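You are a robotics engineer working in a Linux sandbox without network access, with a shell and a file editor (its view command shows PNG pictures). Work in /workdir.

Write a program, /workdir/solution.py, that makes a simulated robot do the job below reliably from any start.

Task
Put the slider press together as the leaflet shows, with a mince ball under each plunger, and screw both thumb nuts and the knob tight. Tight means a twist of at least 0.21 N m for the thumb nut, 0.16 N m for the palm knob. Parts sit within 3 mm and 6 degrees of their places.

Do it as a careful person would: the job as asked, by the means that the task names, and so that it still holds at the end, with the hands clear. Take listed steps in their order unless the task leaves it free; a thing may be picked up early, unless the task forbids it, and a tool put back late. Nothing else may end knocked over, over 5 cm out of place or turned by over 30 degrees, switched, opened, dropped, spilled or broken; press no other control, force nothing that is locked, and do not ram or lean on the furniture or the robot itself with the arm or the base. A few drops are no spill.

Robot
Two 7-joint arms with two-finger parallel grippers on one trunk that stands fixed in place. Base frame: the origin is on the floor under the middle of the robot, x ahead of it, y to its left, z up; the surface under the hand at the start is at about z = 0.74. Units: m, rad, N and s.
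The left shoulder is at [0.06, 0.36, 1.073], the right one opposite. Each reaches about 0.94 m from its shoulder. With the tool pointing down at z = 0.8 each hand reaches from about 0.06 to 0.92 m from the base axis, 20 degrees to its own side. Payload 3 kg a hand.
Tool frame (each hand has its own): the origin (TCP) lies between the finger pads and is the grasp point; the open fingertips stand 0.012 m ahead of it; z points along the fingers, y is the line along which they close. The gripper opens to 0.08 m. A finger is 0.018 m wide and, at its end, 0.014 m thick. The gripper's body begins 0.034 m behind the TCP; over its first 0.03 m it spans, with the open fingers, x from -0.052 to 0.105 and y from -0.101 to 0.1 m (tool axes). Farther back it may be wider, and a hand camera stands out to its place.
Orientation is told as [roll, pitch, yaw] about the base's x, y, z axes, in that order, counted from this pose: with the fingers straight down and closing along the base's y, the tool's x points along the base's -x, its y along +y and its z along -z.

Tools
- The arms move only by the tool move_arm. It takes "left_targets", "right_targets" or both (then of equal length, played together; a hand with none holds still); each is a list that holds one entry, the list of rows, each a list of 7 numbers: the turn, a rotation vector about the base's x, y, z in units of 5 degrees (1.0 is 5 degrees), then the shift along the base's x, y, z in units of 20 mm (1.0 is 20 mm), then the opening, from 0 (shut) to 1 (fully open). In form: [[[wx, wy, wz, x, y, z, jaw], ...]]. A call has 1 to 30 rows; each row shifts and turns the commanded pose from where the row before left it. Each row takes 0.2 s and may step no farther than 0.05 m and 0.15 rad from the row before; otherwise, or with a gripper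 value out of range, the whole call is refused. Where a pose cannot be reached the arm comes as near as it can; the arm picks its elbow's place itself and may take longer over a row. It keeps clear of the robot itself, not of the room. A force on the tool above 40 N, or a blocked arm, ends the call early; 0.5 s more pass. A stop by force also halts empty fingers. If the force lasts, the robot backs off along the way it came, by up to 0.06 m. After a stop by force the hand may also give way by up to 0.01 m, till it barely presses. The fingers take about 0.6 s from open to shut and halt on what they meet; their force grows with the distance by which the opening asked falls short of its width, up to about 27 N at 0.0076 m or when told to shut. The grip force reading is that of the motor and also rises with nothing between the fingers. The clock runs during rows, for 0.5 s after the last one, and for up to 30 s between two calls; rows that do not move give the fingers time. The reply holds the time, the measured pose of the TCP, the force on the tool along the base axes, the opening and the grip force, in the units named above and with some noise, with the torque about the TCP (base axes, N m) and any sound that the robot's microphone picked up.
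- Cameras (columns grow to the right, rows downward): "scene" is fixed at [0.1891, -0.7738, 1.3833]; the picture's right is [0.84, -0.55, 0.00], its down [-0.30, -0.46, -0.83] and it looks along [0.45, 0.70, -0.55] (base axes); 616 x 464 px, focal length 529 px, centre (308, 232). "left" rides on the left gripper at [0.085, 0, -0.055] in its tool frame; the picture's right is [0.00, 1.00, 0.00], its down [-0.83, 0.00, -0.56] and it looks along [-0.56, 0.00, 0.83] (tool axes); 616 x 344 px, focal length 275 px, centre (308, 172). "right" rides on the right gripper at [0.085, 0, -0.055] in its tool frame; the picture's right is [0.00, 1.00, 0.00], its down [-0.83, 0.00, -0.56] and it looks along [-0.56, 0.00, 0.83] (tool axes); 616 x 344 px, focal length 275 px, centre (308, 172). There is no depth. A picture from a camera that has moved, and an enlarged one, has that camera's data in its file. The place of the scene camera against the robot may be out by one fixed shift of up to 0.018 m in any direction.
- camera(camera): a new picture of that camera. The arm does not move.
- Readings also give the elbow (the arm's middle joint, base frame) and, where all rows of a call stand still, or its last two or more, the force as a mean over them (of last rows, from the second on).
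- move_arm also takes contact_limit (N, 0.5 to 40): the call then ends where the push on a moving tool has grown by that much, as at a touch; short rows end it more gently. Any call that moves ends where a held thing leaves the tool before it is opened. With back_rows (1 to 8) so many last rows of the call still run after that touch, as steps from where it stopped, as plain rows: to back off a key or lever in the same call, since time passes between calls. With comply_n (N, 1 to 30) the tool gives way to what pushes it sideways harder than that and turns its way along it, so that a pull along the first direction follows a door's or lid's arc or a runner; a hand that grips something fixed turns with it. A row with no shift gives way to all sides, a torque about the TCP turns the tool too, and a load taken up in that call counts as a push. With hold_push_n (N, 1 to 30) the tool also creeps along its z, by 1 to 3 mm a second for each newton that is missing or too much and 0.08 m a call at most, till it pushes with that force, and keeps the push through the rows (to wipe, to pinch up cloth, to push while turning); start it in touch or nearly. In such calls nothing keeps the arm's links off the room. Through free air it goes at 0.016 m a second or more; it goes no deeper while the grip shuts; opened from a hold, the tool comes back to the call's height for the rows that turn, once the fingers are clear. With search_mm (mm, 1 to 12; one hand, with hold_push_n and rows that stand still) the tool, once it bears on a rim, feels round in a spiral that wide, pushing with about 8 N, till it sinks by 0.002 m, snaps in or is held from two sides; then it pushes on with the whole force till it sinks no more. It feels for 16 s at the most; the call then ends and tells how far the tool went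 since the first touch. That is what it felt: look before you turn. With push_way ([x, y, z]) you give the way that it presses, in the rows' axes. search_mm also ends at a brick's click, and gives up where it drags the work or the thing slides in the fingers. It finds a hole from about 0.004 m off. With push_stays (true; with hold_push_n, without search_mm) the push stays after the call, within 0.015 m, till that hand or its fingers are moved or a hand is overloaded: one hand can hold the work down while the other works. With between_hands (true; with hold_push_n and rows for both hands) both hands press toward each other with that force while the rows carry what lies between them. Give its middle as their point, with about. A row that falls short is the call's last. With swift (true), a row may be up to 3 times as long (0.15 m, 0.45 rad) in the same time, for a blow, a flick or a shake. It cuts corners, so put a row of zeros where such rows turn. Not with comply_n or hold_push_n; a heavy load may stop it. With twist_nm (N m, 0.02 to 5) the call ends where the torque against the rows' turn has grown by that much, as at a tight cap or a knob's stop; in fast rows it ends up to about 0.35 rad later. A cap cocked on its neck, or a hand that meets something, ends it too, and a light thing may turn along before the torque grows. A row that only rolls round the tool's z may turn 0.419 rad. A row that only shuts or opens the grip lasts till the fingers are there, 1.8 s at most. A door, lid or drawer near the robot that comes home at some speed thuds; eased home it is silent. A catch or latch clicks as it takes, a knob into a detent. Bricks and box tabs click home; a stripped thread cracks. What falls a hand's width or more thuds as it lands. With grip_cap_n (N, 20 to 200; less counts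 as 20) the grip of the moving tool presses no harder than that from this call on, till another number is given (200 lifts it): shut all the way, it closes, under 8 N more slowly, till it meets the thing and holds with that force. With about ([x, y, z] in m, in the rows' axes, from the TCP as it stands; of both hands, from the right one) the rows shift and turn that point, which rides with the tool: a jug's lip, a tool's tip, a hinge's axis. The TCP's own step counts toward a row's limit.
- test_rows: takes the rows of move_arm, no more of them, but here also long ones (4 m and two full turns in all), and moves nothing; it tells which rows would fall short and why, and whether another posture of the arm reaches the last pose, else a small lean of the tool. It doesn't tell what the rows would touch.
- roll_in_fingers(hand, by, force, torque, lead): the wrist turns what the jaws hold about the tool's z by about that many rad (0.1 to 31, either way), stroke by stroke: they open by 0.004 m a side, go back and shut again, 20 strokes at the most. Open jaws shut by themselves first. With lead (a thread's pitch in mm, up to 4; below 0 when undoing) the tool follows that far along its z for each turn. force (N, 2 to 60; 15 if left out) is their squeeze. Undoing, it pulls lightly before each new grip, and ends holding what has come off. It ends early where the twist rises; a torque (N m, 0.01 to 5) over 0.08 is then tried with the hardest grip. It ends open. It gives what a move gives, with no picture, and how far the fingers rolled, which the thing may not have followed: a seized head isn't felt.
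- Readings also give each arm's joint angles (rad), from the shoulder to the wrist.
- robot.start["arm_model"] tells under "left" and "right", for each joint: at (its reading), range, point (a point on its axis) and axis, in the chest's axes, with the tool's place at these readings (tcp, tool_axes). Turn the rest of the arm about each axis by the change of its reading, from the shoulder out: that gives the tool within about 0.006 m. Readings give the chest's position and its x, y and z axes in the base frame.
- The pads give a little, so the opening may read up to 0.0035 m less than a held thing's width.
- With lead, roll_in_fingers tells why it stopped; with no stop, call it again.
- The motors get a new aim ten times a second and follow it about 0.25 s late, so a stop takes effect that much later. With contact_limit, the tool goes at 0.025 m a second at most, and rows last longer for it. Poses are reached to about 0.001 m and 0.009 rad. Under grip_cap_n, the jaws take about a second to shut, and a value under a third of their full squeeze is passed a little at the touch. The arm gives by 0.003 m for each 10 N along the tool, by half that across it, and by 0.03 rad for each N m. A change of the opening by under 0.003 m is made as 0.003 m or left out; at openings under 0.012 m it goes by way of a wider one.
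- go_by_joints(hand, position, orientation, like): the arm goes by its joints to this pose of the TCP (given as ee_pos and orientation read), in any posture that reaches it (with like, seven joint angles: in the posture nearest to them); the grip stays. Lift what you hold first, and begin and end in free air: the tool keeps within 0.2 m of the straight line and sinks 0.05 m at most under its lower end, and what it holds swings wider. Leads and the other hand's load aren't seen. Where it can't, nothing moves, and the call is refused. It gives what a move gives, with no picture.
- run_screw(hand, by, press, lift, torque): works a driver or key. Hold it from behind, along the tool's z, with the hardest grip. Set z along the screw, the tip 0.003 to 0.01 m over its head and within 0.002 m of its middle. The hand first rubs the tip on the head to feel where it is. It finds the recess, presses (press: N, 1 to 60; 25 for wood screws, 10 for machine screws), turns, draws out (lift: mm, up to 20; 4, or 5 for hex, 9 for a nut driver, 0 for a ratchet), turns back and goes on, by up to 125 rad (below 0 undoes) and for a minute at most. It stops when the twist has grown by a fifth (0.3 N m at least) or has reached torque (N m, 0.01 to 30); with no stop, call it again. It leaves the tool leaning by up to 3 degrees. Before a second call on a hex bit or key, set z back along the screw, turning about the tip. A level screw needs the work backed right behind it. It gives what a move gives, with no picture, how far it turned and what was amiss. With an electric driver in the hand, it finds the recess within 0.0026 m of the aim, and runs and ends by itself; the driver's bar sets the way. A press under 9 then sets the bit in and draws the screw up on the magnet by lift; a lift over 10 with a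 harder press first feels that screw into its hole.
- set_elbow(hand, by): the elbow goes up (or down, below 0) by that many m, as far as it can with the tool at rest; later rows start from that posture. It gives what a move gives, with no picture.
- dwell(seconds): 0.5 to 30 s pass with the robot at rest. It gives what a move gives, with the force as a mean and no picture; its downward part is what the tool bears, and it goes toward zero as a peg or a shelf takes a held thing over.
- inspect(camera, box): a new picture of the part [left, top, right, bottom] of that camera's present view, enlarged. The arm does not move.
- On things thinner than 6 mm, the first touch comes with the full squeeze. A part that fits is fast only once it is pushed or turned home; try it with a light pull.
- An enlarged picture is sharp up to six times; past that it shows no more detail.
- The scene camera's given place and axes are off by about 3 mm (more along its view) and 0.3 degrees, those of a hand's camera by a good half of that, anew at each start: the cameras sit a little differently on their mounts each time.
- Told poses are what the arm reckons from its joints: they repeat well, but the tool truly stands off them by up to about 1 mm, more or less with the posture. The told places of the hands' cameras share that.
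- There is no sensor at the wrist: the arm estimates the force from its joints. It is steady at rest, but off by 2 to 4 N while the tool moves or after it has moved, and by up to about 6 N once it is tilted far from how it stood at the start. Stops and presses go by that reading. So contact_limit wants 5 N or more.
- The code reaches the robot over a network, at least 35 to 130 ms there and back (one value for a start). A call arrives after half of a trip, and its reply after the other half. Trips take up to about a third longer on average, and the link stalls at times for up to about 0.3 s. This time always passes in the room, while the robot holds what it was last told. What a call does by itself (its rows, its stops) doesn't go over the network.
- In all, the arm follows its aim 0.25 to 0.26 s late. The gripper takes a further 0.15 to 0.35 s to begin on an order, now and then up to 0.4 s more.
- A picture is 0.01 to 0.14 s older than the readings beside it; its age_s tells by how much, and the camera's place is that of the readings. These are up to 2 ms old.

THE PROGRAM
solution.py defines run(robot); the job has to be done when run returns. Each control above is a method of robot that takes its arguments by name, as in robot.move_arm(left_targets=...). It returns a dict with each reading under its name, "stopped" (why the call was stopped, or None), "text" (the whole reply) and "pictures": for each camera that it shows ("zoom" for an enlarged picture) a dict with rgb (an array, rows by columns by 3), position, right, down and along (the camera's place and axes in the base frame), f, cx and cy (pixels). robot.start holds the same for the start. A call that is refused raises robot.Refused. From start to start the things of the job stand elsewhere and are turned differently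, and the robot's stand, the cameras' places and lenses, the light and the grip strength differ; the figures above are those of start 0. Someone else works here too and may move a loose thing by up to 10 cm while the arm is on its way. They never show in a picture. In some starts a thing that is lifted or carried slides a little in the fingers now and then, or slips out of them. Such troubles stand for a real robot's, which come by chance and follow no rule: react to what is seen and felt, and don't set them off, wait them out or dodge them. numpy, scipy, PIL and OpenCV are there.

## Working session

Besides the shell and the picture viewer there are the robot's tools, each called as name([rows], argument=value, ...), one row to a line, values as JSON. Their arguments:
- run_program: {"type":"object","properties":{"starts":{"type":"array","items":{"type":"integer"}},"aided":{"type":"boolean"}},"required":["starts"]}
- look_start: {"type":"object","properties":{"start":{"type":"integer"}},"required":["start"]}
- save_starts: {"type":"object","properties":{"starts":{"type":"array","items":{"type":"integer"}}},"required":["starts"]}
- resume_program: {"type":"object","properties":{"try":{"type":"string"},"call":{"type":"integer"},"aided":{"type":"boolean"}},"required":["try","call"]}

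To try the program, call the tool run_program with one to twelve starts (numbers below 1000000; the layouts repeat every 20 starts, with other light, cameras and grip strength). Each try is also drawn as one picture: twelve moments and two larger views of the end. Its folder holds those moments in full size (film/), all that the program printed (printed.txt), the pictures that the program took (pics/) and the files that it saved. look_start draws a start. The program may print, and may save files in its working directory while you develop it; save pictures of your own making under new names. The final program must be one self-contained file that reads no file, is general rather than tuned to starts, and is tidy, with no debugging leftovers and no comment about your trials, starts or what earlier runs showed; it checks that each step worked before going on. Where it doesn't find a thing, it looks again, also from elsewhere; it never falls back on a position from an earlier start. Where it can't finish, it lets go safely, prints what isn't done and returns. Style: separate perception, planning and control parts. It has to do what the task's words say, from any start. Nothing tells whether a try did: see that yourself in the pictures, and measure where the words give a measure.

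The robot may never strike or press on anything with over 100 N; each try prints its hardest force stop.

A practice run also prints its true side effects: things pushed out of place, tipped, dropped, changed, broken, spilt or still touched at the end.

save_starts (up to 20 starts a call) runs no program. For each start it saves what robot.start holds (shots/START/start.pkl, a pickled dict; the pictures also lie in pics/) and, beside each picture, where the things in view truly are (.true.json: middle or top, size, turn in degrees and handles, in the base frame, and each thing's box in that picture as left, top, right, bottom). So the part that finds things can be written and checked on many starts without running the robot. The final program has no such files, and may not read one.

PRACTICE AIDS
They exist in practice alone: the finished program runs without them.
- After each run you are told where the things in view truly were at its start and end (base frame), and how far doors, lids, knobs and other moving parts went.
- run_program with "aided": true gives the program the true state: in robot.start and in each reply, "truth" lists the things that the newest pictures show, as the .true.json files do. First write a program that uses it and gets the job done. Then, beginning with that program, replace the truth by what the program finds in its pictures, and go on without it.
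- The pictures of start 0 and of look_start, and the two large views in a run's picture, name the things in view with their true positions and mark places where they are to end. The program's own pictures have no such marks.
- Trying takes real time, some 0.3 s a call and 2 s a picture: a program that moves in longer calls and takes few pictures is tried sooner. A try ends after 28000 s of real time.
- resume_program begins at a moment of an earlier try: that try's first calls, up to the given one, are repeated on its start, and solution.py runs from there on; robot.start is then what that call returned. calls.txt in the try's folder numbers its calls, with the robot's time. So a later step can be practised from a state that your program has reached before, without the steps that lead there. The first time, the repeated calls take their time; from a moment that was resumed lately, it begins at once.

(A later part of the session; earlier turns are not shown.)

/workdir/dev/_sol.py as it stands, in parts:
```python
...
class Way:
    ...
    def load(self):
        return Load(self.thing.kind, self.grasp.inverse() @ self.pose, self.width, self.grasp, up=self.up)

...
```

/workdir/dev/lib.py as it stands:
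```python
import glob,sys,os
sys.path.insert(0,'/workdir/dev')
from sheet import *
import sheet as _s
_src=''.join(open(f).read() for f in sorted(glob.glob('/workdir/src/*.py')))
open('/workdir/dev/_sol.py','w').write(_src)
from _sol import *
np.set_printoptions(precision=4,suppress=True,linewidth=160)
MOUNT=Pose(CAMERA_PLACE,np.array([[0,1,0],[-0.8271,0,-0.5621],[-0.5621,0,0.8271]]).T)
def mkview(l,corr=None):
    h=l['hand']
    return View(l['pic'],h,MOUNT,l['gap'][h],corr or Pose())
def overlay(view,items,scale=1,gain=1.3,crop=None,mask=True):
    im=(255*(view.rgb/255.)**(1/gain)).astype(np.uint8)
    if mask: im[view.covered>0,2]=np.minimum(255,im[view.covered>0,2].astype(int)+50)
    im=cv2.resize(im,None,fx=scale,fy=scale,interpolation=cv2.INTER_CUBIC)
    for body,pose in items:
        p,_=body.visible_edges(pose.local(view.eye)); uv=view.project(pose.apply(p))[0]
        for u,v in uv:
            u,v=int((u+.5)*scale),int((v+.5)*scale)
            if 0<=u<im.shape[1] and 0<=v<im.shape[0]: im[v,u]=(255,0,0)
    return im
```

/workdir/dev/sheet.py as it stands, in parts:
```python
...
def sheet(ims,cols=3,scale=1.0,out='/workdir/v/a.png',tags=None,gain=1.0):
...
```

run_program(starts=[112,113,114,115,116,117,118,119,120,121,122,123])

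```text
start 112: the program ran to its end; ended at 1534 s after 835 calls; force stops 0; side effects: none; picture: runs/044_start112/film.png
truly, at the start (base frame, m): press base middle [0.565, -0.057, 0.817], turned -90.0 degrees; lifter disc middle [0.375, 0.309, 0.746], turned -63.0 degrees; mould ring middle [0.712, -0.025, 0.773], turned 63.0 degrees; mince ball middle [0.684, -0.115, 0.76], turned -119.0 degrees; plunger middle [0.529, 0.455, 0.761], turned 86.0 degrees; lifter disc middle [0.634, 0.195, 0.746], turned 134.0 degrees; mould ring middle [0.608, 0.307, 0.773], turned -166.0 degrees; plunger middle [0.407, 0.173, 0.761], turned -154.0 degrees; lifter disc middle [0.458, 0.369, 0.746], turned -80.0 degrees; mould ring middle [0.777, 0.454, 0.773], turned -44.0 degrees; mince ball middle [0.661, -0.47, 0.76], turned -125.0 degrees; plunger middle [0.475, 0.286, 0.761], turned -1.0 degrees; press bar middle [0.47, -0.05, 0.753], turned -90.0 degrees; press spring middle [0.746, -0.358, 0.789], turned 92.0 degrees; guide bush middle [0.378, -0.139, 0.75], turned 88.0 degrees; press spring middle [0.378, -0.327, 0.789], turned -96.0 degrees
truly, at the end (base frame, m): press base middle [0.565, -0.056, 0.817], turned -90.0 degrees; mould ring middle [0.566, -0.137, 0.791], turned 93.0 degrees; plunger middle [0.566, -0.057, 0.831], turned 34.0 degrees; mould ring middle [0.566, -0.056, 0.791], turned 165.0 degrees; plunger middle [0.565, 0.024, 0.831], turned 176.0 degrees; mould ring middle [0.565, 0.024, 0.791], turned -102.0 degrees; plunger middle [0.566, -0.137, 0.831], turned -45.0 degrees; press bar middle [0.565, -0.056, 0.869], turned -90.0 degrees; press spring middle [0.565, 0.081, 0.807], turned 132.0 degrees; guide bush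 middle [0.566, -0.191, 0.868], turned 65.0 degrees; press spring middle [0.564, -0.19, 0.807], turned -75.0 degrees; guide bush middle [0.565, 0.079, 0.868], turned -19.0 degrees; thumb nut middle [0.565, 0.079, 0.887], turned 154.0 degrees; thumb nut middle [0.566, -0.191, 0.887], turned 127.0 degrees; palm knob middle [0.565, -0.056, 0.892], turned -93.0 degrees; mince plate middle [0.512, -0.334, 0.747], turned 89.0 degrees
Looking again: the mould ring is not where it was.
The press is put together.

start 113: the program ran to its end; ended at 1871 s after 918 calls; force stops 0; side effects: none; picture: runs/044_start113/film.png
truly, at the start (base frame, m): press base middle [0.643, -0.06, 0.817], turned -95.0 degrees; lifter disc middle [0.442, -0.001, 0.746], turned -66.0 degrees; mould ring middle [0.769, -0.13, 0.773], turned 63.0 degrees; mince ball middle [0.524, -0.32, 0.765], turned -101.0 degrees; plunger middle [0.72, 0.314, 0.761], turned -166.0 degrees; lifter disc middle [0.518, 0.17, 0.746], turned 137.0 degrees; mould ring middle [0.686, 0.167, 0.773], turned 67.0 degrees; mince ball middle [0.42, -0.406, 0.76], turned 125.0 degrees; plunger middle [0.496, 0.32, 0.761], turned 8.0 degrees; lifter disc middle [0.598, 0.459, 0.746], turned -113.0 degrees; mould ring middle [0.811, 0.42, 0.773], turned 117.0 degrees; mince ball middle [0.632, -0.386, 0.765], turned -5.0 degrees; plunger middle [0.398, 0.259, 0.761], turned 95.0 degrees; press bar middle [0.516, -0.038, 0.753], turned 92.0 degrees; press spring middle [0.374, -0.227, 0.789], turned 10.0 degrees; guide bush middle [0.442, 0.131, 0.75], turned -35.0 degrees
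truly, at the end (base frame, m): press base middle [0.639, -0.051, 0.817], turned -95.0 degrees; mould ring middle [0.632, -0.131, 0.791], turned 104.0 degrees; plunger middle [0.638, -0.05, 0.831], turned 167.0 degrees; mould ring middle [0.638, -0.051, 0.791], turned 18.0 degrees; plunger middle [0.633, -0.131, 0.831], turned 70.0 degrees; mould ring middle [0.646, 0.028, 0.791], turned 44.0 degrees; plunger middle [0.646, 0.027, 0.831], turned 44.0 degrees; press bar middle [0.639, -0.051, 0.869], turned 85.0 degrees; press spring middle [0.628, -0.185, 0.807], turned 4.0 degrees; press spring middle [0.651, 0.086, 0.807], turned 61.0 degrees; guide bush middle [0.627, -0.185, 0.868], turned -88.0 degrees; thumb nut middle [0.65, 0.084, 0.887], turned 102.0 degrees; thumb nut middle [0.627, -0.186, 0.887], turned -20.0 degrees; palm knob middle [0.639, -0.051, 0.892], turned 1.0 degrees; mince plate middle [0.575, -0.365, 0.747], turned 88.0 degrees
Looking again: the thumb nut does not sit in its place.
Looking again: no hand can bring a thumb nut to its place.
Looking again: no hand can bring a thumb nut to its place.
Looking again: no hand can bring a thumb nut to its place.
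The press is put together.

start 114: the program ran to its end; ended at 1726 s after 822 calls; force stops 1, the hardest at 40 N; side effects: none; picture: runs/044_start114/film.png
truly, at the start (base frame, m): press base middle [0.458, -0.123, 0.817], turned -89.0 degrees; lifter disc middle [0.617, -0.007, 0.746], turned 49.0 degrees; mould ring middle [0.408, 0.126, 0.773], turned -12.0 degrees; mince ball middle [0.673, -0.419, 0.76], turned 14.0 degrees; plunger middle [0.543, 0.133, 0.761], turned -63.0 degrees; lifter disc middle [0.305, 0.12, 0.746], turned -111.0 degrees; mould ring middle [0.274, -0.003, 0.773], turned -125.0 degrees; mince ball middle [0.323, -0.483, 0.76], turned 18.0 degrees; plunger middle [0.328, 0.353, 0.761], turned -44.0 degrees; lifter disc middle [0.372, 0.251, 0.746], turned 38.0 degrees; mould ring middle [0.511, 0.282, 0.773], turned -178.0 degrees; mince ball middle [0.288, -0.353, 0.76], turned 91.0 degrees; plunger middle [0.522, 0.406, 0.761], turned -98.0 degrees; press bar middle [0.37, -0.1, 0.753], turned -90.0 degrees; press spring middle [0.6, -0.158, 0.789], turned 5.0 degrees; guide bush middle [0.255, -0.131, 0.75], turned 65.0 degrees
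truly, at the end (base frame, m): press base middle [0.458, -0.124, 0.817], turned -89.0 degrees; mould ring middle [0.456, -0.043, 0.791], turned -33.0 degrees; mince ball middle [0.456, -0.044, 0.79], turned -38.0 degrees; plunger middle [0.46, -0.203, 0.831], turned -47.0 degrees; mould ring middle [0.46, -0.204, 0.791], turned -123.0 degrees; mould ring middle [0.458, -0.123, 0.791], turned 139.0 degrees; mince ball middle [0.46, -0.203, 0.79], turned 107.0 degrees; plunger middle [0.458, -0.124, 0.831], turned -157.0 degrees; press bar middle [0.458, -0.123, 0.869], turned 91.0 degrees; press spring middle [0.455, 0.011, 0.807], turned 26.0 degrees; guide bush middle [0.455, 0.011, 0.868], turned 90.0 degrees; press spring middle [0.462, -0.258, 0.807], turned 137.0 degrees; guide bush middle [0.461, -0.259, 0.868], turned 102.0 degrees; thumb nut middle [0.455, 0.011, 0.887], turned 17.0 degrees; thumb nut middle [0.461, -0.259, 0.887], turned 137.0 degrees; palm knob middle [0.458, -0.123, 0.892], turned 14.0 degrees
Looking again: the right arm did not get where it was sent.
Looking again: the left arm cannot follow its way.
The press is put together.

start 115: the program ran to its end; ended at 1910 s after 946 calls; force stops 0; side effects: none; picture: runs/044_start115/film.png
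truly, at the start (base frame, m): press base middle [0.571, -0.006, 0.817], turned -88.0 degrees; lifter disc middle [0.405, 0.437, 0.746], turned 29.0 degrees; mould ring middle [0.706, 0.111, 0.773], turned 176.0 degrees; mince ball middle [0.38, -0.382, 0.76], turned -88.0 degrees; plunger middle [0.682, 0.194, 0.761], turned 98.0 degrees; lifter disc middle [0.383, 0.309, 0.746], turned -147.0 degrees; mould ring middle [0.812, 0.427, 0.773], turned 132.0 degrees; mince ball middle [0.579, -0.335, 0.765], turned 136.0 degrees; plunger middle [0.727, 0.293, 0.761], turned 28.0 degrees; lifter disc middle [0.475, 0.28, 0.746], turned 143.0 degrees; mould ring middle [0.52, 0.498, 0.773], turned 31.0 degrees; mince ball middle [0.577, -0.267, 0.766], turned -85.0 degrees; plunger middle [0.532, 0.376, 0.761], turned 64.0 degrees; press bar middle [0.476, -0.033, 0.753], turned -88.0 degrees; press spring middle [0.73, -0.315, 0.789], turned -170.0 degrees; guide bush middle [0.316, -0.043, 0.75], turned -58.0 degrees
truly, at the end (base frame, m): press base middle [0.569, -0.006, 0.817], turned -88.0 degrees; mould ring middle [0.571, -0.086, 0.791], turned 149.0 degrees; plunger middle [0.569, -0.007, 0.831], turned 78.0 degrees; mould ring middle [0.567, 0.073, 0.791], turned 66.0 degrees; plunger middle [0.566, 0.072, 0.831], turned -22.0 degrees; mould ring middle [0.569, -0.006, 0.791], turned -20.0 degrees; plunger middle [0.571, -0.087, 0.831], turned 14.0 degrees; press bar middle [0.569, -0.007, 0.869], turned -88.0 degrees; press spring middle [0.574, -0.141, 0.807], turned -150.0 degrees; guide bush middle [0.574, -0.141, 0.868], turned -81.0 degrees; press spring middle [0.566, 0.128, 0.807], turned -94.0 degrees; guide bush middle [0.565, 0.129, 0.868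], turned -173.0 degrees; thumb nut middle [0.565, 0.129, 0.887], turned 110.0 degrees; thumb nut middle [0.574, -0.141, 0.887], turned 84.0 degrees; palm knob middle [0.569, -0.007, 0.892], turned 19.0 degrees; mince plate middle [0.521, -0.308, 0.747], turned 91.0 degrees
Looking again: the left arm did not get where it was sent.
Looking again: the press bar did not come up with the hand.
Looking again: the guide bush did not come up with the hand.
The press is put together.

start 116: the program ran to its end; ended at 1750 s after 853 calls; force stops 0; side effects: none; picture: runs/044_start116/film.png
truly, at the start (base frame, m): press base middle [0.474, -0.131, 0.817], turned -86.0 degrees; lifter disc middle [0.262, 0.092, 0.746], turned -91.0 degrees; mould ring middle [0.6, 0.015, 0.773], turned 127.0 degrees; mince ball middle [0.445, -0.591, 0.76], turned 21.0 degrees; plunger middle [0.566, 0.213, 0.761], turned 125.0 degrees; lifter disc middle [0.533, 0.114, 0.746], turned 12.0 degrees; mould ring middle [0.45, 0.169, 0.773], turned 86.0 degrees; mince ball middle [0.358, -0.475, 0.765], turned 96.0 degrees; plunger middle [0.402, 0.088, 0.761], turned -96.0 degrees; lifter disc middle [0.383, 0.347, 0.746], turned -106.0 degrees; mould ring middle [0.698, 0.251, 0.773], turned 110.0 degrees; mince ball middle [0.229, -0.399, 0.76], turned -54.0 degrees; plunger middle [0.513, 0.328, 0.761], turned -20.0 degrees; press bar middle [0.372, -0.164, 0.753], turned -89.0 degrees; press spring middle [0.55, -0.56, 0.789], turned -52.0 degrees; guide bush middle [0.365, 0.234, 0.75], turned 26.0 degrees
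truly, at the end (base frame, m): press base middle [0.473, -0.125, 0.817], turned -86.0 degrees; mould ring middle [0.479, -0.206, 0.791], turned 154.0 degrees; plunger middle [0.468, -0.047, 0.831], turned 84.0 degrees; mould ring middle [0.474, -0.125, 0.791], turned 60.0 degrees; plunger middle [0.478, -0.205, 0.831], turned -77.0 degrees; mould ring middle [0.468, -0.046, 0.791], turned 62.0 degrees; plunger middle [0.474, -0.125, 0.831], turned -61.0 degrees; press bar middle [0.473, -0.125, 0.869], turned -86.0 degrees; guide bush middle [0.463, 0.009, 0.868], turned 2.0 degrees; press spring middle [0.484, -0.26, 0.807], turned 24.0 degrees; guide bush middle [0.483, -0.26, 0.868], turned 52.0 degrees; thumb nut middle [0.483, -0.26, 0.887], turned 124.0 degrees; thumb nut middle [0.463, 0.009, 0.887], turned -144.0 degrees; palm knob middle [0.473, -0.125, 0.892], turned -94.0 degrees; mince plate middle [0.415, -0.44, 0.747], turned 88.0 degrees; peg holder middle [0.565, -0.43, 0.758], turned -90.0 degrees
Looking again: the plunger is not where it was.
The press is put together.

start 117: the program ran to its end; ended at 1667 s after 800 calls; force stops 0; side effects: none; picture: runs/044_start117/film.png
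truly, at the start (base frame, m): press base middle [0.458, -0.022, 0.817], turned -90.0 degrees; lifter disc middle [0.252, 0.369, 0.746], turned -74.0 degrees; mould ring middle [0.557, 0.239, 0.773], turned -114.0 degrees; mince ball middle [0.257, -0.126, 0.76], turned 130.0 degrees; plunger middle [0.678, 0.389, 0.761], turned -175.0 degrees; lifter disc middle [0.433, 0.523, 0.746], turned -57.0 degrees; mould ring middle [0.452, 0.305, 0.773], turned 3.0 degrees; mince ball middle [0.631, -0.11, 0.76], turned -72.0 degrees; plunger middle [0.37, 0.394, 0.761], turned 78.0 degrees; lifter disc middle [0.516, 0.445, 0.746], turned 78.0 degrees; mould ring middle [0.541, 0.329, 0.773], turned 177.0 degrees; mince ball middle [0.476, -0.276, 0.765], turned -113.0 degrees; plunger middle [0.245, 0.252, 0.761], turned -169.0 degrees; press bar middle [0.342, 0.08, 0.753], turned -99.0 degrees; press spring middle [0.56, -0.153, 0.789], turned 14.0 degrees; guide bush middle [0.422, 0.194, 0.75], turned -51.0 degrees
truly, at the end (base frame, m): press base middle [0.458, -0.022, 0.817], turned -90.0 degrees; mould ring middle [0.457, 0.057, 0.791], turned -159.0 degrees; plunger middle [0.457, 0.058, 0.831], turned 126.0 degrees; mould ring middle [0.456, -0.103, 0.791], turned -42.0 degrees; plunger middle [0.457, -0.022, 0.831], turned 25.0 degrees; mould ring middle [0.457, -0.022, 0.791], turned 162.0 degrees; plunger middle [0.456, -0.103, 0.831], turned -110.0 degrees; press bar middle [0.457, -0.023, 0.869], turned -90.0 degrees; press spring middle [0.458, 0.112, 0.807], turned 27.0 degrees; press spring middle [0.456, -0.16, 0.807], turned 130.0 degrees; guide bush middle [0.456, -0.157, 0.868], turned 15.0 degrees; thumb nut middle [0.457, -0.157, 0.887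], turned 5.0 degrees; thumb nut middle [0.458, 0.113, 0.887], turned 78.0 degrees; palm knob middle [0.457, -0.023, 0.892], turned -56.0 degrees; mince plate middle [0.422, -0.314, 0.747], turned 93.0 degrees
The press is put together.

start 118: the program ran to its end; ended at 1485 s after 743 calls; force stops 1, the hardest at 40 N; side effects: none; picture: runs/044_start118/film.png
truly, at the start (base frame, m): press base middle [0.612, -0.063, 0.817], turned 93.0 degrees; lifter disc middle [0.35, -0.099, 0.746], turned 53.0 degrees; mould ring middle [0.28, 0.126, 0.773], turned -100.0 degrees; mince ball middle [0.499, -0.148, 0.76], turned -126.0 degrees; plunger middle [0.384, 0.141, 0.761], turned -142.0 degrees; lifter disc middle [0.662, 0.153, 0.746], turned 69.0 degrees; mould ring middle [0.402, 0.254, 0.773], turned 77.0 degrees; mince ball middle [0.474, -0.363, 0.765], turned -69.0 degrees; plunger middle [0.528, 0.212, 0.761], turned 172.0 degrees; lifter disc middle [0.332, 0.353, 0.746], turned -6.0 degrees; mould ring middle [0.756, 0.299, 0.773], turned -130.0 degrees; mince ball middle [0.452, -0.541, 0.76], turned -133.0 degrees; plunger middle [0.531, 0.365, 0.761], turned -73.0 degrees; press bar middle [0.426, -0.083, 0.753], turned -89.0 degrees; press spring middle [0.482, -0.217, 0.789], turned -152.0 degrees; guide bush middle [0.486, 0.045, 0.75], turned -24.0 degrees
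truly, at the end (base frame, m): press base middle [0.612, -0.062, 0.817], turned 93.0 degrees; mould ring middle [0.616, -0.141, 0.791], turned -105.0 degrees; plunger middle [0.611, -0.061, 0.831], turned -139.0 degrees; mould ring middle [0.611, -0.061, 0.791], turned 58.0 degrees; plunger middle [0.608, 0.019, 0.831], turned 131.0 degrees; mould ring middle [0.607, 0.019, 0.791], turned 173.0 degrees; plunger middle [0.617, -0.141, 0.831], turned -122.0 degrees; press bar middle [0.611, -0.062, 0.869], turned -87.0 degrees; press spring middle [0.603, 0.074, 0.807], turned -129.0 degrees; guide bush middle [0.604, 0.073, 0.868], turned -19.0 degrees; press spring middle [0.618, -0.197, 0.807], turned 5.0 degrees; guide bush middle [0.619, -0.197, 0.868], turned 169.0 degrees; thumb nut middle [0.604, 0.073, 0.887], turned -18.0 degrees; thumb nut middle [0.619, -0.197, 0.887], turned -106.0 degrees; palm knob middle [0.611, -0.062, 0.892], turned -119.0 degrees; mince plate middle [0.465, -0.4, 0.747], turned 90.0 degrees
Looking again: the mould ring is not where it was.
Looking again: the right arm did not get where it was sent.
The press is put together.

start 119: the program ran to its end; ended at 1678 s after 860 calls; force stops 0; side effects: none; picture: runs/044_start119/film.png
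truly, at the start (base frame, m): press base middle [0.543, -0.007, 0.817], turned -92.0 degrees; lifter disc middle [0.428, 0.223, 0.746], turned 9.0 degrees; mould ring middle [0.565, 0.224, 0.773], turned 103.0 degrees; mince ball middle [0.355, -0.421, 0.76], turned 110.0 degrees; plunger middle [0.312, 0.254, 0.761], turned -41.0 degrees; lifter disc middle [0.439, 0.529, 0.746], turned -58.0 degrees; mould ring middle [0.566, 0.366, 0.773], turned 24.0 degrees; mince ball middle [0.341, -0.158, 0.76], turned 170.0 degrees; plunger middle [0.687, 0.258, 0.761], turned -45.0 degrees; lifter disc middle [0.321, 0.41, 0.746], turned 172.0 degrees; mould ring middle [0.75, 0.407, 0.773], turned -10.0 degrees; mince ball middle [0.535, -0.295, 0.766], turned 86.0 degrees; plunger middle [0.652, 0.115, 0.761], turned 80.0 degrees; press bar middle [0.425, -0.016, 0.753], turned -90.0 degrees; press spring middle [0.794, -0.221, 0.789], turned -89.0 degrees; guide bush middle [0.406, 0.343, 0.75], turned 101.0 degrees
truly, at the end (base frame, m): press base middle [0.541, -0.007, 0.817], turned -92.0 degrees; mould ring middle [0.541, -0.007, 0.791], turned 107.0 degrees; plunger middle [0.542, -0.007, 0.831], turned 114.0 degrees; mould ring middle [0.545, 0.073, 0.791], turned -38.0 degrees; plunger middle [0.545, 0.072, 0.831], turned -101.0 degrees; mould ring middle [0.538, -0.087, 0.791], turned -65.0 degrees; plunger middle [0.538, -0.087, 0.831], turned 153.0 degrees; press bar middle [0.541, -0.007, 0.869], turned -92.0 degrees; press spring middle [0.537, -0.143, 0.807], turned -81.0 degrees; guide bush middle [0.546, 0.128, 0.868], turned 88.0 degrees; press spring middle [0.546, 0.129, 0.807], turned 136.0 degrees; guide bush middle [0.536, -0.142, 0.868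], turned 16.0 degrees; thumb nut middle [0.536, -0.142, 0.887], turned -22.0 degrees; thumb nut middle [0.546, 0.128, 0.887], turned 106.0 degrees; palm knob middle [0.541, -0.007, 0.892], turned 147.0 degrees; mince plate middle [0.465, -0.3, 0.747], turned 90.0 degrees
Looking again: the right camera could not be calibrated on the base.
Looking again: the right arm did not get where it was sent.
The press is put together.

start 120: the program ran to its end; ended at 1697 s after 844 calls; force stops 0; side effects: none; picture: runs/044_start120/film.png
truly, at the start (base frame, m): press base middle [0.583, -0.088, 0.817], turned -89.0 degrees; lifter disc middle [0.37, -0.113, 0.746], turned -137.0 degrees; mould ring middle [0.701, -0.091, 0.773], turned 113.0 degrees; mince ball middle [0.393, -0.319, 0.76], turned -161.0 degrees; plunger middle [0.638, 0.255, 0.761], turned -70.0 degrees; lifter disc middle [0.408, 0.423, 0.746], turned 173.0 degrees; mould ring middle [0.614, 0.141, 0.773], turned -178.0 degrees; mince ball middle [0.571, -0.452, 0.766], turned -55.0 degrees; plunger middle [0.687, 0.111, 0.761], turned 86.0 degrees; lifter disc middle [0.423, 0.311, 0.746], turned 36.0 degrees; mould ring middle [0.754, 0.254, 0.773], turned -163.0 degrees; mince ball middle [0.708, -0.215, 0.76], turned 104.0 degrees; plunger middle [0.665, 0.379, 0.761], turned -107.0 degrees; press bar middle [0.452, -0.042, 0.753], turned -86.0 degrees; press spring middle [0.759, -0.438, 0.789], turned -14.0 degrees; guide bush middle [0.47, -0.262, 0.75], turned -72.0 degrees
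truly, at the end (base frame, m): press base middle [0.581, -0.087, 0.817], turned -89.0 degrees; mould ring middle [0.582, -0.167, 0.791], turned 152.0 degrees; plunger middle [0.581, -0.087, 0.831], turned -106.0 degrees; mould ring middle [0.581, -0.086, 0.791], turned -169.0 degrees; plunger middle [0.583, -0.167, 0.831], turned 95.0 degrees; mould ring middle [0.579, -0.007, 0.791], turned 146.0 degrees; plunger middle [0.579, -0.007, 0.831], turned -166.0 degrees; press bar middle [0.581, -0.087, 0.869], turned -89.0 degrees; press spring middle [0.584, -0.223, 0.807], turned 6.0 degrees; guide bush middle [0.584, -0.222, 0.868], turned 31.0 degrees; guide bush middle [0.579, 0.048, 0.868], turned -44.0 degrees; thumb nut middle [0.584, -0.222, 0.887], turned -8.0 degrees; palm knob middle [0.581, -0.087, 0.892], turned 75.0 degrees; mince plate middle [0.504, -0.443, 0.747], turned 91.0 degrees
Looking again: the right arm did not get where it was sent.
The press is put together.

start 121: the program ran to its end; ended at 1714 s after 860 calls; force stops 0; side effects: none; picture: runs/044_start121/film.png
truly, at the start (base frame, m): press base middle [0.519, -0.141, 0.817], turned -89.0 degrees; lifter disc middle [0.53, 0.074, 0.746], turned -71.0 degrees; mould ring middle [0.801, 0.086, 0.773], turned -6.0 degrees; mince ball middle [0.705, -0.432, 0.76], turned -102.0 degrees; plunger middle [0.309, 0.212, 0.761], turned 18.0 degrees; lifter disc middle [0.421, 0.15, 0.746], turned 80.0 degrees; mould ring middle [0.614, 0.094, 0.773], turned -82.0 degrees; mince ball middle [0.501, -0.438, 0.765], turned -18.0 degrees; plunger middle [0.639, -0.028, 0.761], turned -96.0 degrees; lifter disc middle [0.423, 0.298, 0.746], turned 117.0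 degrees; mould ring middle [0.524, 0.317, 0.773], turned -96.0 degrees; mince ball middle [0.683, -0.196, 0.76], turned -106.0 degrees; plunger middle [0.522, 0.198, 0.761], turned -123.0 degrees; press bar middle [0.425, -0.143, 0.753], turned -89.0 degrees; press spring middle [0.64, -0.578, 0.789], turned 152.0 degrees; guide bush middle [0.363, -0.148, 0.75], turned -77.0 degrees
truly, at the end (base frame, m): press base middle [0.519, -0.141, 0.817], turned -89.0 degrees; mould ring middle [0.517, -0.06, 0.791], turned -35.0 degrees; plunger middle [0.516, -0.061, 0.831], turned -124.0 degrees; mould ring middle [0.52, -0.221, 0.791], turned -59.0 degrees; plunger middle [0.52, -0.22, 0.831], turned -88.0 degrees; mould ring middle [0.519, -0.14, 0.791], turned -140.0 degrees; plunger middle [0.519, -0.141, 0.831], turned -145.0 degrees; press bar middle [0.518, -0.141, 0.869], turned -89.0 degrees; press spring middle [0.517, -0.006, 0.807], turned -147.0 degrees; guide bush middle [0.521, -0.276, 0.868], turned -98.0 degrees; press spring middle [0.52, -0.277, 0.807], turned 18.0 degrees; guide bush middle [0.516, -0.006, 0.868], turned -53.0 degrees; thumb nut middle [0.516, -0.006, 0.887], turned 134.0 degrees; thumb nut middle [0.521, -0.276, 0.887], turned 104.0 degrees; palm knob middle [0.518, -0.141, 0.892], turned -78.0 degrees; mince plate middle [0.468, -0.455, 0.747], turned 84.0 degrees
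Looking again: the fingers did not close on the lifter disc.
Looking again: the right arm cannot follow its way.
The press is put together.

start 122: the program ran to its end; ended at 1684 s after 834 calls; force stops 1, the hardest at 53 N; side effects: none; picture: runs/044_start122/film.png
truly, at the start (base frame, m): press base middle [0.552, -0.137, 0.817], turned -101.0 degrees; lifter disc middle [0.272, 0.101, 0.746], turned 102.0 degrees; mould ring middle [0.59, 0.075, 0.773], turned 90.0 degrees; mince ball middle [0.523, -0.342, 0.76], turned 3.0 degrees; plunger middle [0.682, -0.103, 0.761], turned 103.0 degrees; lifter disc middle [0.412, 0.323, 0.746], turned 118.0 degrees; mould ring middle [0.754, 0.186, 0.773], turned 89.0 degrees; mince ball middle [0.683, -0.336, 0.76], turned 160.0 degrees; plunger middle [0.636, 0.152, 0.761], turned -90.0 degrees; lifter disc middle [0.371, 0.209, 0.746], turned 178.0 degrees; mould ring middle [0.465, 0.143, 0.773], turned -37.0 degrees; plunger middle [0.52, 0.375, 0.761], turned 52.0 degrees; press bar middle [0.388, -0.183, 0.753], turned -89.0 degrees; press spring middle [0.708, -0.462, 0.789], turned -41.0 degrees; guide bush middle [0.314, -0.307, 0.75], turned 42.0 degrees; press spring middle [0.686, -0.26, 0.789], turned -49.0 degrees
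truly, at the end (base frame, m): press base middle [0.551, -0.22, 0.817], turned -108.0 degrees; mould ring middle [0.526, -0.297, 0.791], turned 95.0 degrees; plunger middle [0.526, -0.296, 0.831], turned 1.0 degrees; mould ring middle [0.552, -0.221, 0.791], turned 48.0 degrees; plunger middle [0.551, -0.221, 0.831], turned -124.0 degrees; mould ring middle [0.577, -0.145, 0.791], turned -86.0 degrees; plunger middle [0.577, -0.146, 0.831], turned -39.0 degrees; press bar middle [0.551, -0.221, 0.869], turned -109.0 degrees; press spring middle [0.594, -0.092, 0.807], turned 1.0 degrees; guide bush middle [0.509, -0.349, 0.868], turned 11.0 degrees; press spring middle [0.507, -0.351, 0.807], turned -56.0 degrees; guide bush middle [0.594, -0.092, 0.868], turned 146.0 degrees; thumb nut middle [0.594, -0.092, 0.887], turned -2.0 degrees; thumb nut middle [0.509, -0.348, 0.887], turned 57.0 degrees; palm knob middle [0.551, -0.221, 0.892], turned -66.0 degrees; mince plate middle [0.462, -0.459, 0.747], turned 90.0 degrees
Looking again: the left arm did not get where it was sent.
Looking again: the left arm did not get where it was sent.
Looking again: the hand met something beside the press bar.
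The press is put together.

start 123: the program ran to its end; ended at 1536 s after 746 calls; force stops 0; side effects: none; picture: runs/044_start123/film.png
truly, at the start (base frame, m): press base middle [0.634, -0.055, 0.817], turned -95.0 degrees; lifter disc middle [0.402, 0.205, 0.746], turned 114.0 degrees; mould ring middle [0.777, 0.237, 0.773], turned -82.0 degrees; mince ball middle [0.603, -0.522, 0.76], turned -116.0 degrees; plunger middle [0.772, 0.001, 0.761], turned -176.0 degrees; lifter disc middle [0.548, 0.272, 0.746], turned 47.0 degrees; mould ring middle [0.779, 0.397, 0.773], turned 113.0 degrees; mince ball middle [0.497, -0.362, 0.766], turned 45.0 degrees; plunger middle [0.642, 0.228, 0.761], turned 33.0 degrees; lifter disc middle [0.463, 0.349, 0.746], turned 98.0 degrees; mould ring middle [0.602, 0.472, 0.773], turned -136.0 degrees; mince ball middle [0.391, -0.159, 0.76], turned 65.0 degrees; plunger middle [0.459, 0.129, 0.761], turned -91.0 degrees; press bar middle [0.517, -0.077, 0.753], turned -86.0 degrees; press spring middle [0.741, -0.132, 0.789], turned 115.0 degrees; guide bush middle [0.444, -0.008, 0.75], turned 43.0 degrees
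truly, at the end (base frame, m): press base middle [0.633, -0.055, 0.817], turned -95.0 degrees; mould ring middle [0.641, 0.025, 0.791], turned -140.0 degrees; plunger middle [0.626, -0.135, 0.831], turned 58.0 degrees; mould ring middle [0.626, -0.135, 0.791], turned 168.0 degrees; plunger middle [0.641, 0.025, 0.831], turned -17.0 degrees; mould ring middle [0.633, -0.055, 0.791], turned 174.0 degrees; plunger middle [0.633, -0.055, 0.831], turned -96.0 degrees; press bar middle [0.634, -0.055, 0.869], turned -95.0 degrees; press spring middle [0.645, 0.08, 0.807], turned 135.0 degrees; guide bush middle [0.646, 0.079, 0.868], turned 67.0 degrees; press spring middle [0.621, -0.19, 0.807], turned -67.0 degrees; guide bush middle [0.62, -0.19, 0.868], turned 149.0 degrees; thumb nut middle [0.646, 0.079, 0.887], turned -159.0 degrees; thumb nut middle [0.621, -0.19, 0.887], turned 42.0 degrees; palm knob middle [0.634, -0.055, 0.892], turned -35.0 degrees; mince plate middle [0.565, -0.35, 0.747], turned 90.0 degrees
The press is put together.
```

View /workdir/runs/044_start122/film.png

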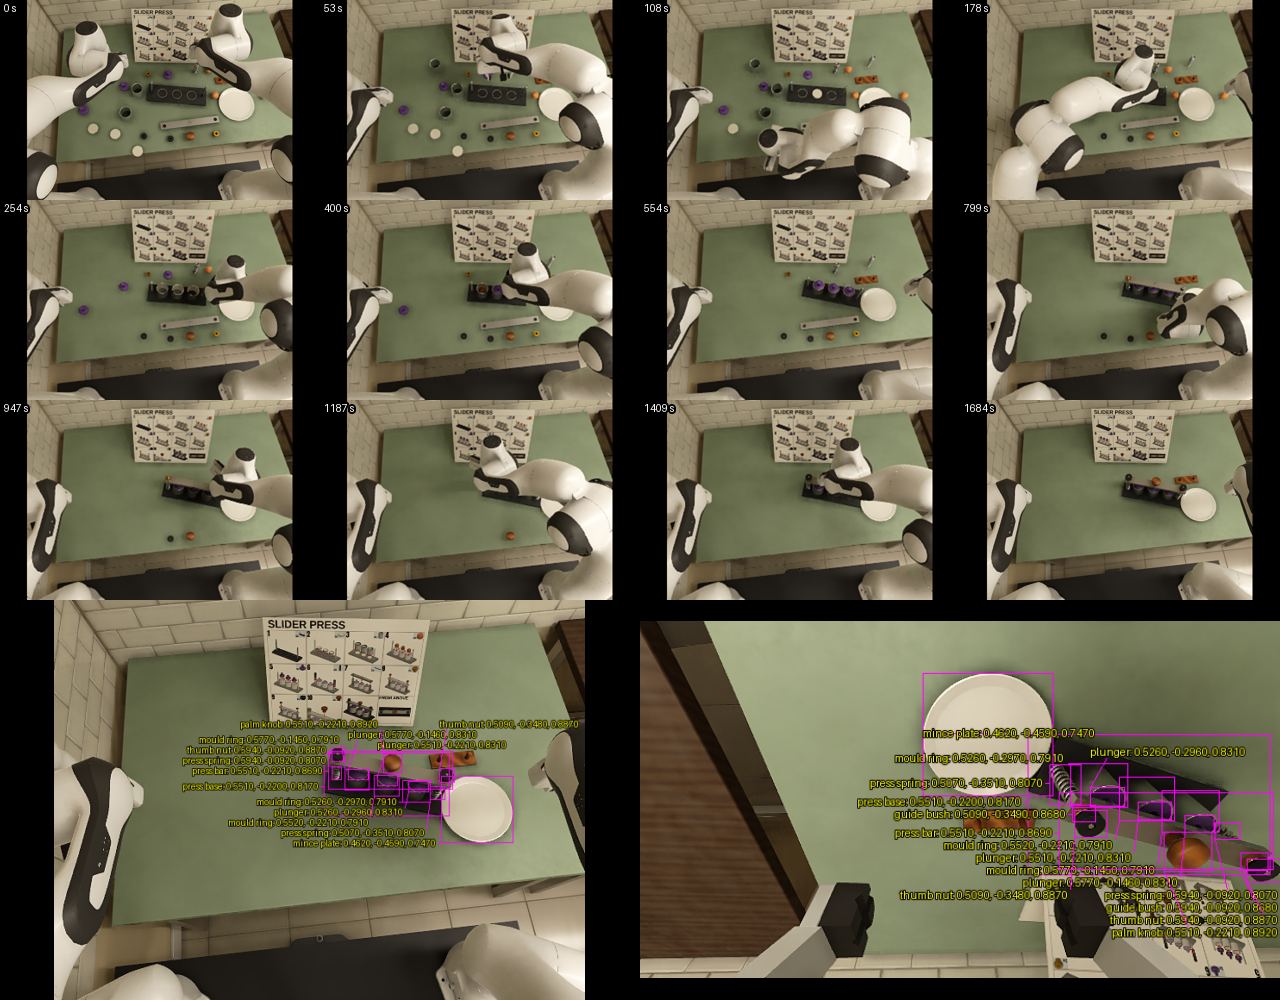

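```bash
cd /workdir; awk '$2>440 && $2<560' runs/044_start122/calls.txt | awk '{printf "%s:%s:%s ", $1,$2,substr($4,1,4)}'; echo; cat > dev/pp.py <<'E'
from lib import *
import json
d=glob.glob('/workdir/runs/%s_start%s'%tuple(sys.argv[1].split(':')))[0]; a,b=int(sys.argv[2]),int(sys.argv[3])
fs=sorted((int(os.path.basename(f).split('_')[0]),f) for f in glob.glob(d+'/pics/*.png'))
fs=[(n,f) for n,f in fs if a<=n<=b]
ims=[cv2.resize(cv2.imread(f)[...,::-1],(616,344)) for n,f in fs]
for n,f in fs: print(n,os.path.basename(f)[-9:-4],json.load(open(f[:-3]+'json'))['position'],end='; ')
sheet(ims,int(sys.argv[4]),float(sys.argv[5]),tags=[str(n) for n,f in fs])
E
ls runs/044_start122/pics/*.png | sed 's/.*\///' | sort -n | awk -F_ '$1>380 && $1<500' | tr '\n' ' '
```

```text
336:441.0:move 337:444.8:move 338:444.9:came 339:444.9:came 340:447.1:move 341:447.2:came 342:447.3:came 343:448.8:move 344:448.9:came 345:448.9:came 346:451.9:move 347:452.0:came 348:452.1:came 349:454.2:move 350:454.3:came 351:454.3:came 352:456.5:move 353:456.6:came 354:456.6:came 355:460.1:move 356:464.6:test 357:467.9:move 358:468.0:insp 359:468.1:test 360:472.2:move 361:472.3:insp 362:472.4:test 363:475.2:move 364:475.2:insp 365:485.2:test 366:488.6:move 367:488.6:insp 368:489.7:move 369:490.9:move 370:495.1:move 371:498.2:move 372:498.3:came 373:498.4:came 374:500.5:move 375:500.6:came 376:500.7:came 377:502.2:move 378:502.3:came 379:502.4:came 380:505.3:move 381:505.4:came 382:505.5:came 383:507.7:move 384:507.7:came 385:507.8:came 386:509.9:move 387:510.0:came 388:510.1:came 389:513.3:move 390:518.4:test 391:523.0:move 392:523.1:insp 393:524.8:move 394:524.9:insp 395:525.2:test 396:530.0:move 397:530.1:insp 398:531.5:move 399:533.3:move 400:533.4:insp 401:534.8:move 402:534.9:insp 403:536.5:move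 404:536.9:test 405:542.3:move 406:542.4:insp 407:543.5:move 408:543.6:insp 409:543.7:insp 410:545.0:move 411:546.5:move 412:547.7:move 413:548.9:move 414:549.0:insp 415:554.2:move 416:554.3:test 417:558.6:move 418:558.7:insp 419:559.9:move 
382_left.png 383_right.png 385_left.png 386_right.png 388_left.png 389_right.png 391_left.png 392_right.png 396_zoom.png 400_zoom.png 403_zoom.png 406_zoom.png 412_left.png 413_right.png 415_left.png 416_right.png 418_left.png 419_right.png 421_left.png 422_right.png 424_left.png 425_right.png 427_left.png 428_right.png 432_zoom.png 435_zoom.png 438_zoom.png 441_zoom.png 443_zoom.png 447_zoom.png 449_zoom.png 450_zoom.png 455_zoom.png 460_zoom.png 462_zoom.png 465_zoom.png 469_zoom.png 473_zoom.png 475_zoom.png 476_zoom.png 485_zoom.png 488_zoom.png 490_zoom.png 493_zoom.png 497_zoom.png 
```

```bash
cd /workdir/dev; python pp.py 044:122 350 420 6 0.42 | cut -c1-1500
```

```text
351 _zoom [0.4794, -0.2773, 0.9425]; 355 _zoom [0.5528, -0.0185, 0.9704]; 358 _zoom [0.5524, -0.0196, 0.9297]; 361 _zoom [0.4301, 0.3807, 0.8889]; 364 _zoom [0.4305, 0.3771, 0.8304]; 368 _zoom [0.4322, 0.3768, 0.8323]; 376 _left [0.6217, 0.31, 1.1595]; 377 right [0.6186, -0.1688, 1.1606]; 379 _left [0.4708, 0.3094, 1.1596]; 380 right [0.4695, -0.169, 1.1596]; 382 _left [0.3314, 0.3091, 1.1595]; 383 right [0.3297, -0.1687, 1.159]; 385 _left [0.3302, 0.0701, 1.1593]; 386 right [0.3286, -0.4687, 1.159]; 388 _left [0.4701, 0.0693, 1.1599]; 389 right [0.4674, -0.4682, 1.1604]; 391 _left [0.6188, 0.0692, 1.1607]; 392 right [0.6173, -0.4688, 1.1596]; 396 _zoom [0.4823, 0.2796, 0.9458]; 400 _zoom [0.468, 0.3714, 0.9179]; 403 _zoom [0.5737, 0.371, 0.9177]; 406 _zoom [0.5547, -0.018, 0.9665]; 412 _left [0.5806, 0.4025, 1.1604]; 413 right [0.5779, -0.0787, 1.159]; 415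 _left [0.4304, 0.4012, 1.1596]; 416 right [0.4301, -0.0776, 1.1586]; 418 _left [0.2903, 0.4016, 1.159]; 419 right [0.2896, -0.0785, 1.1581]; 
```

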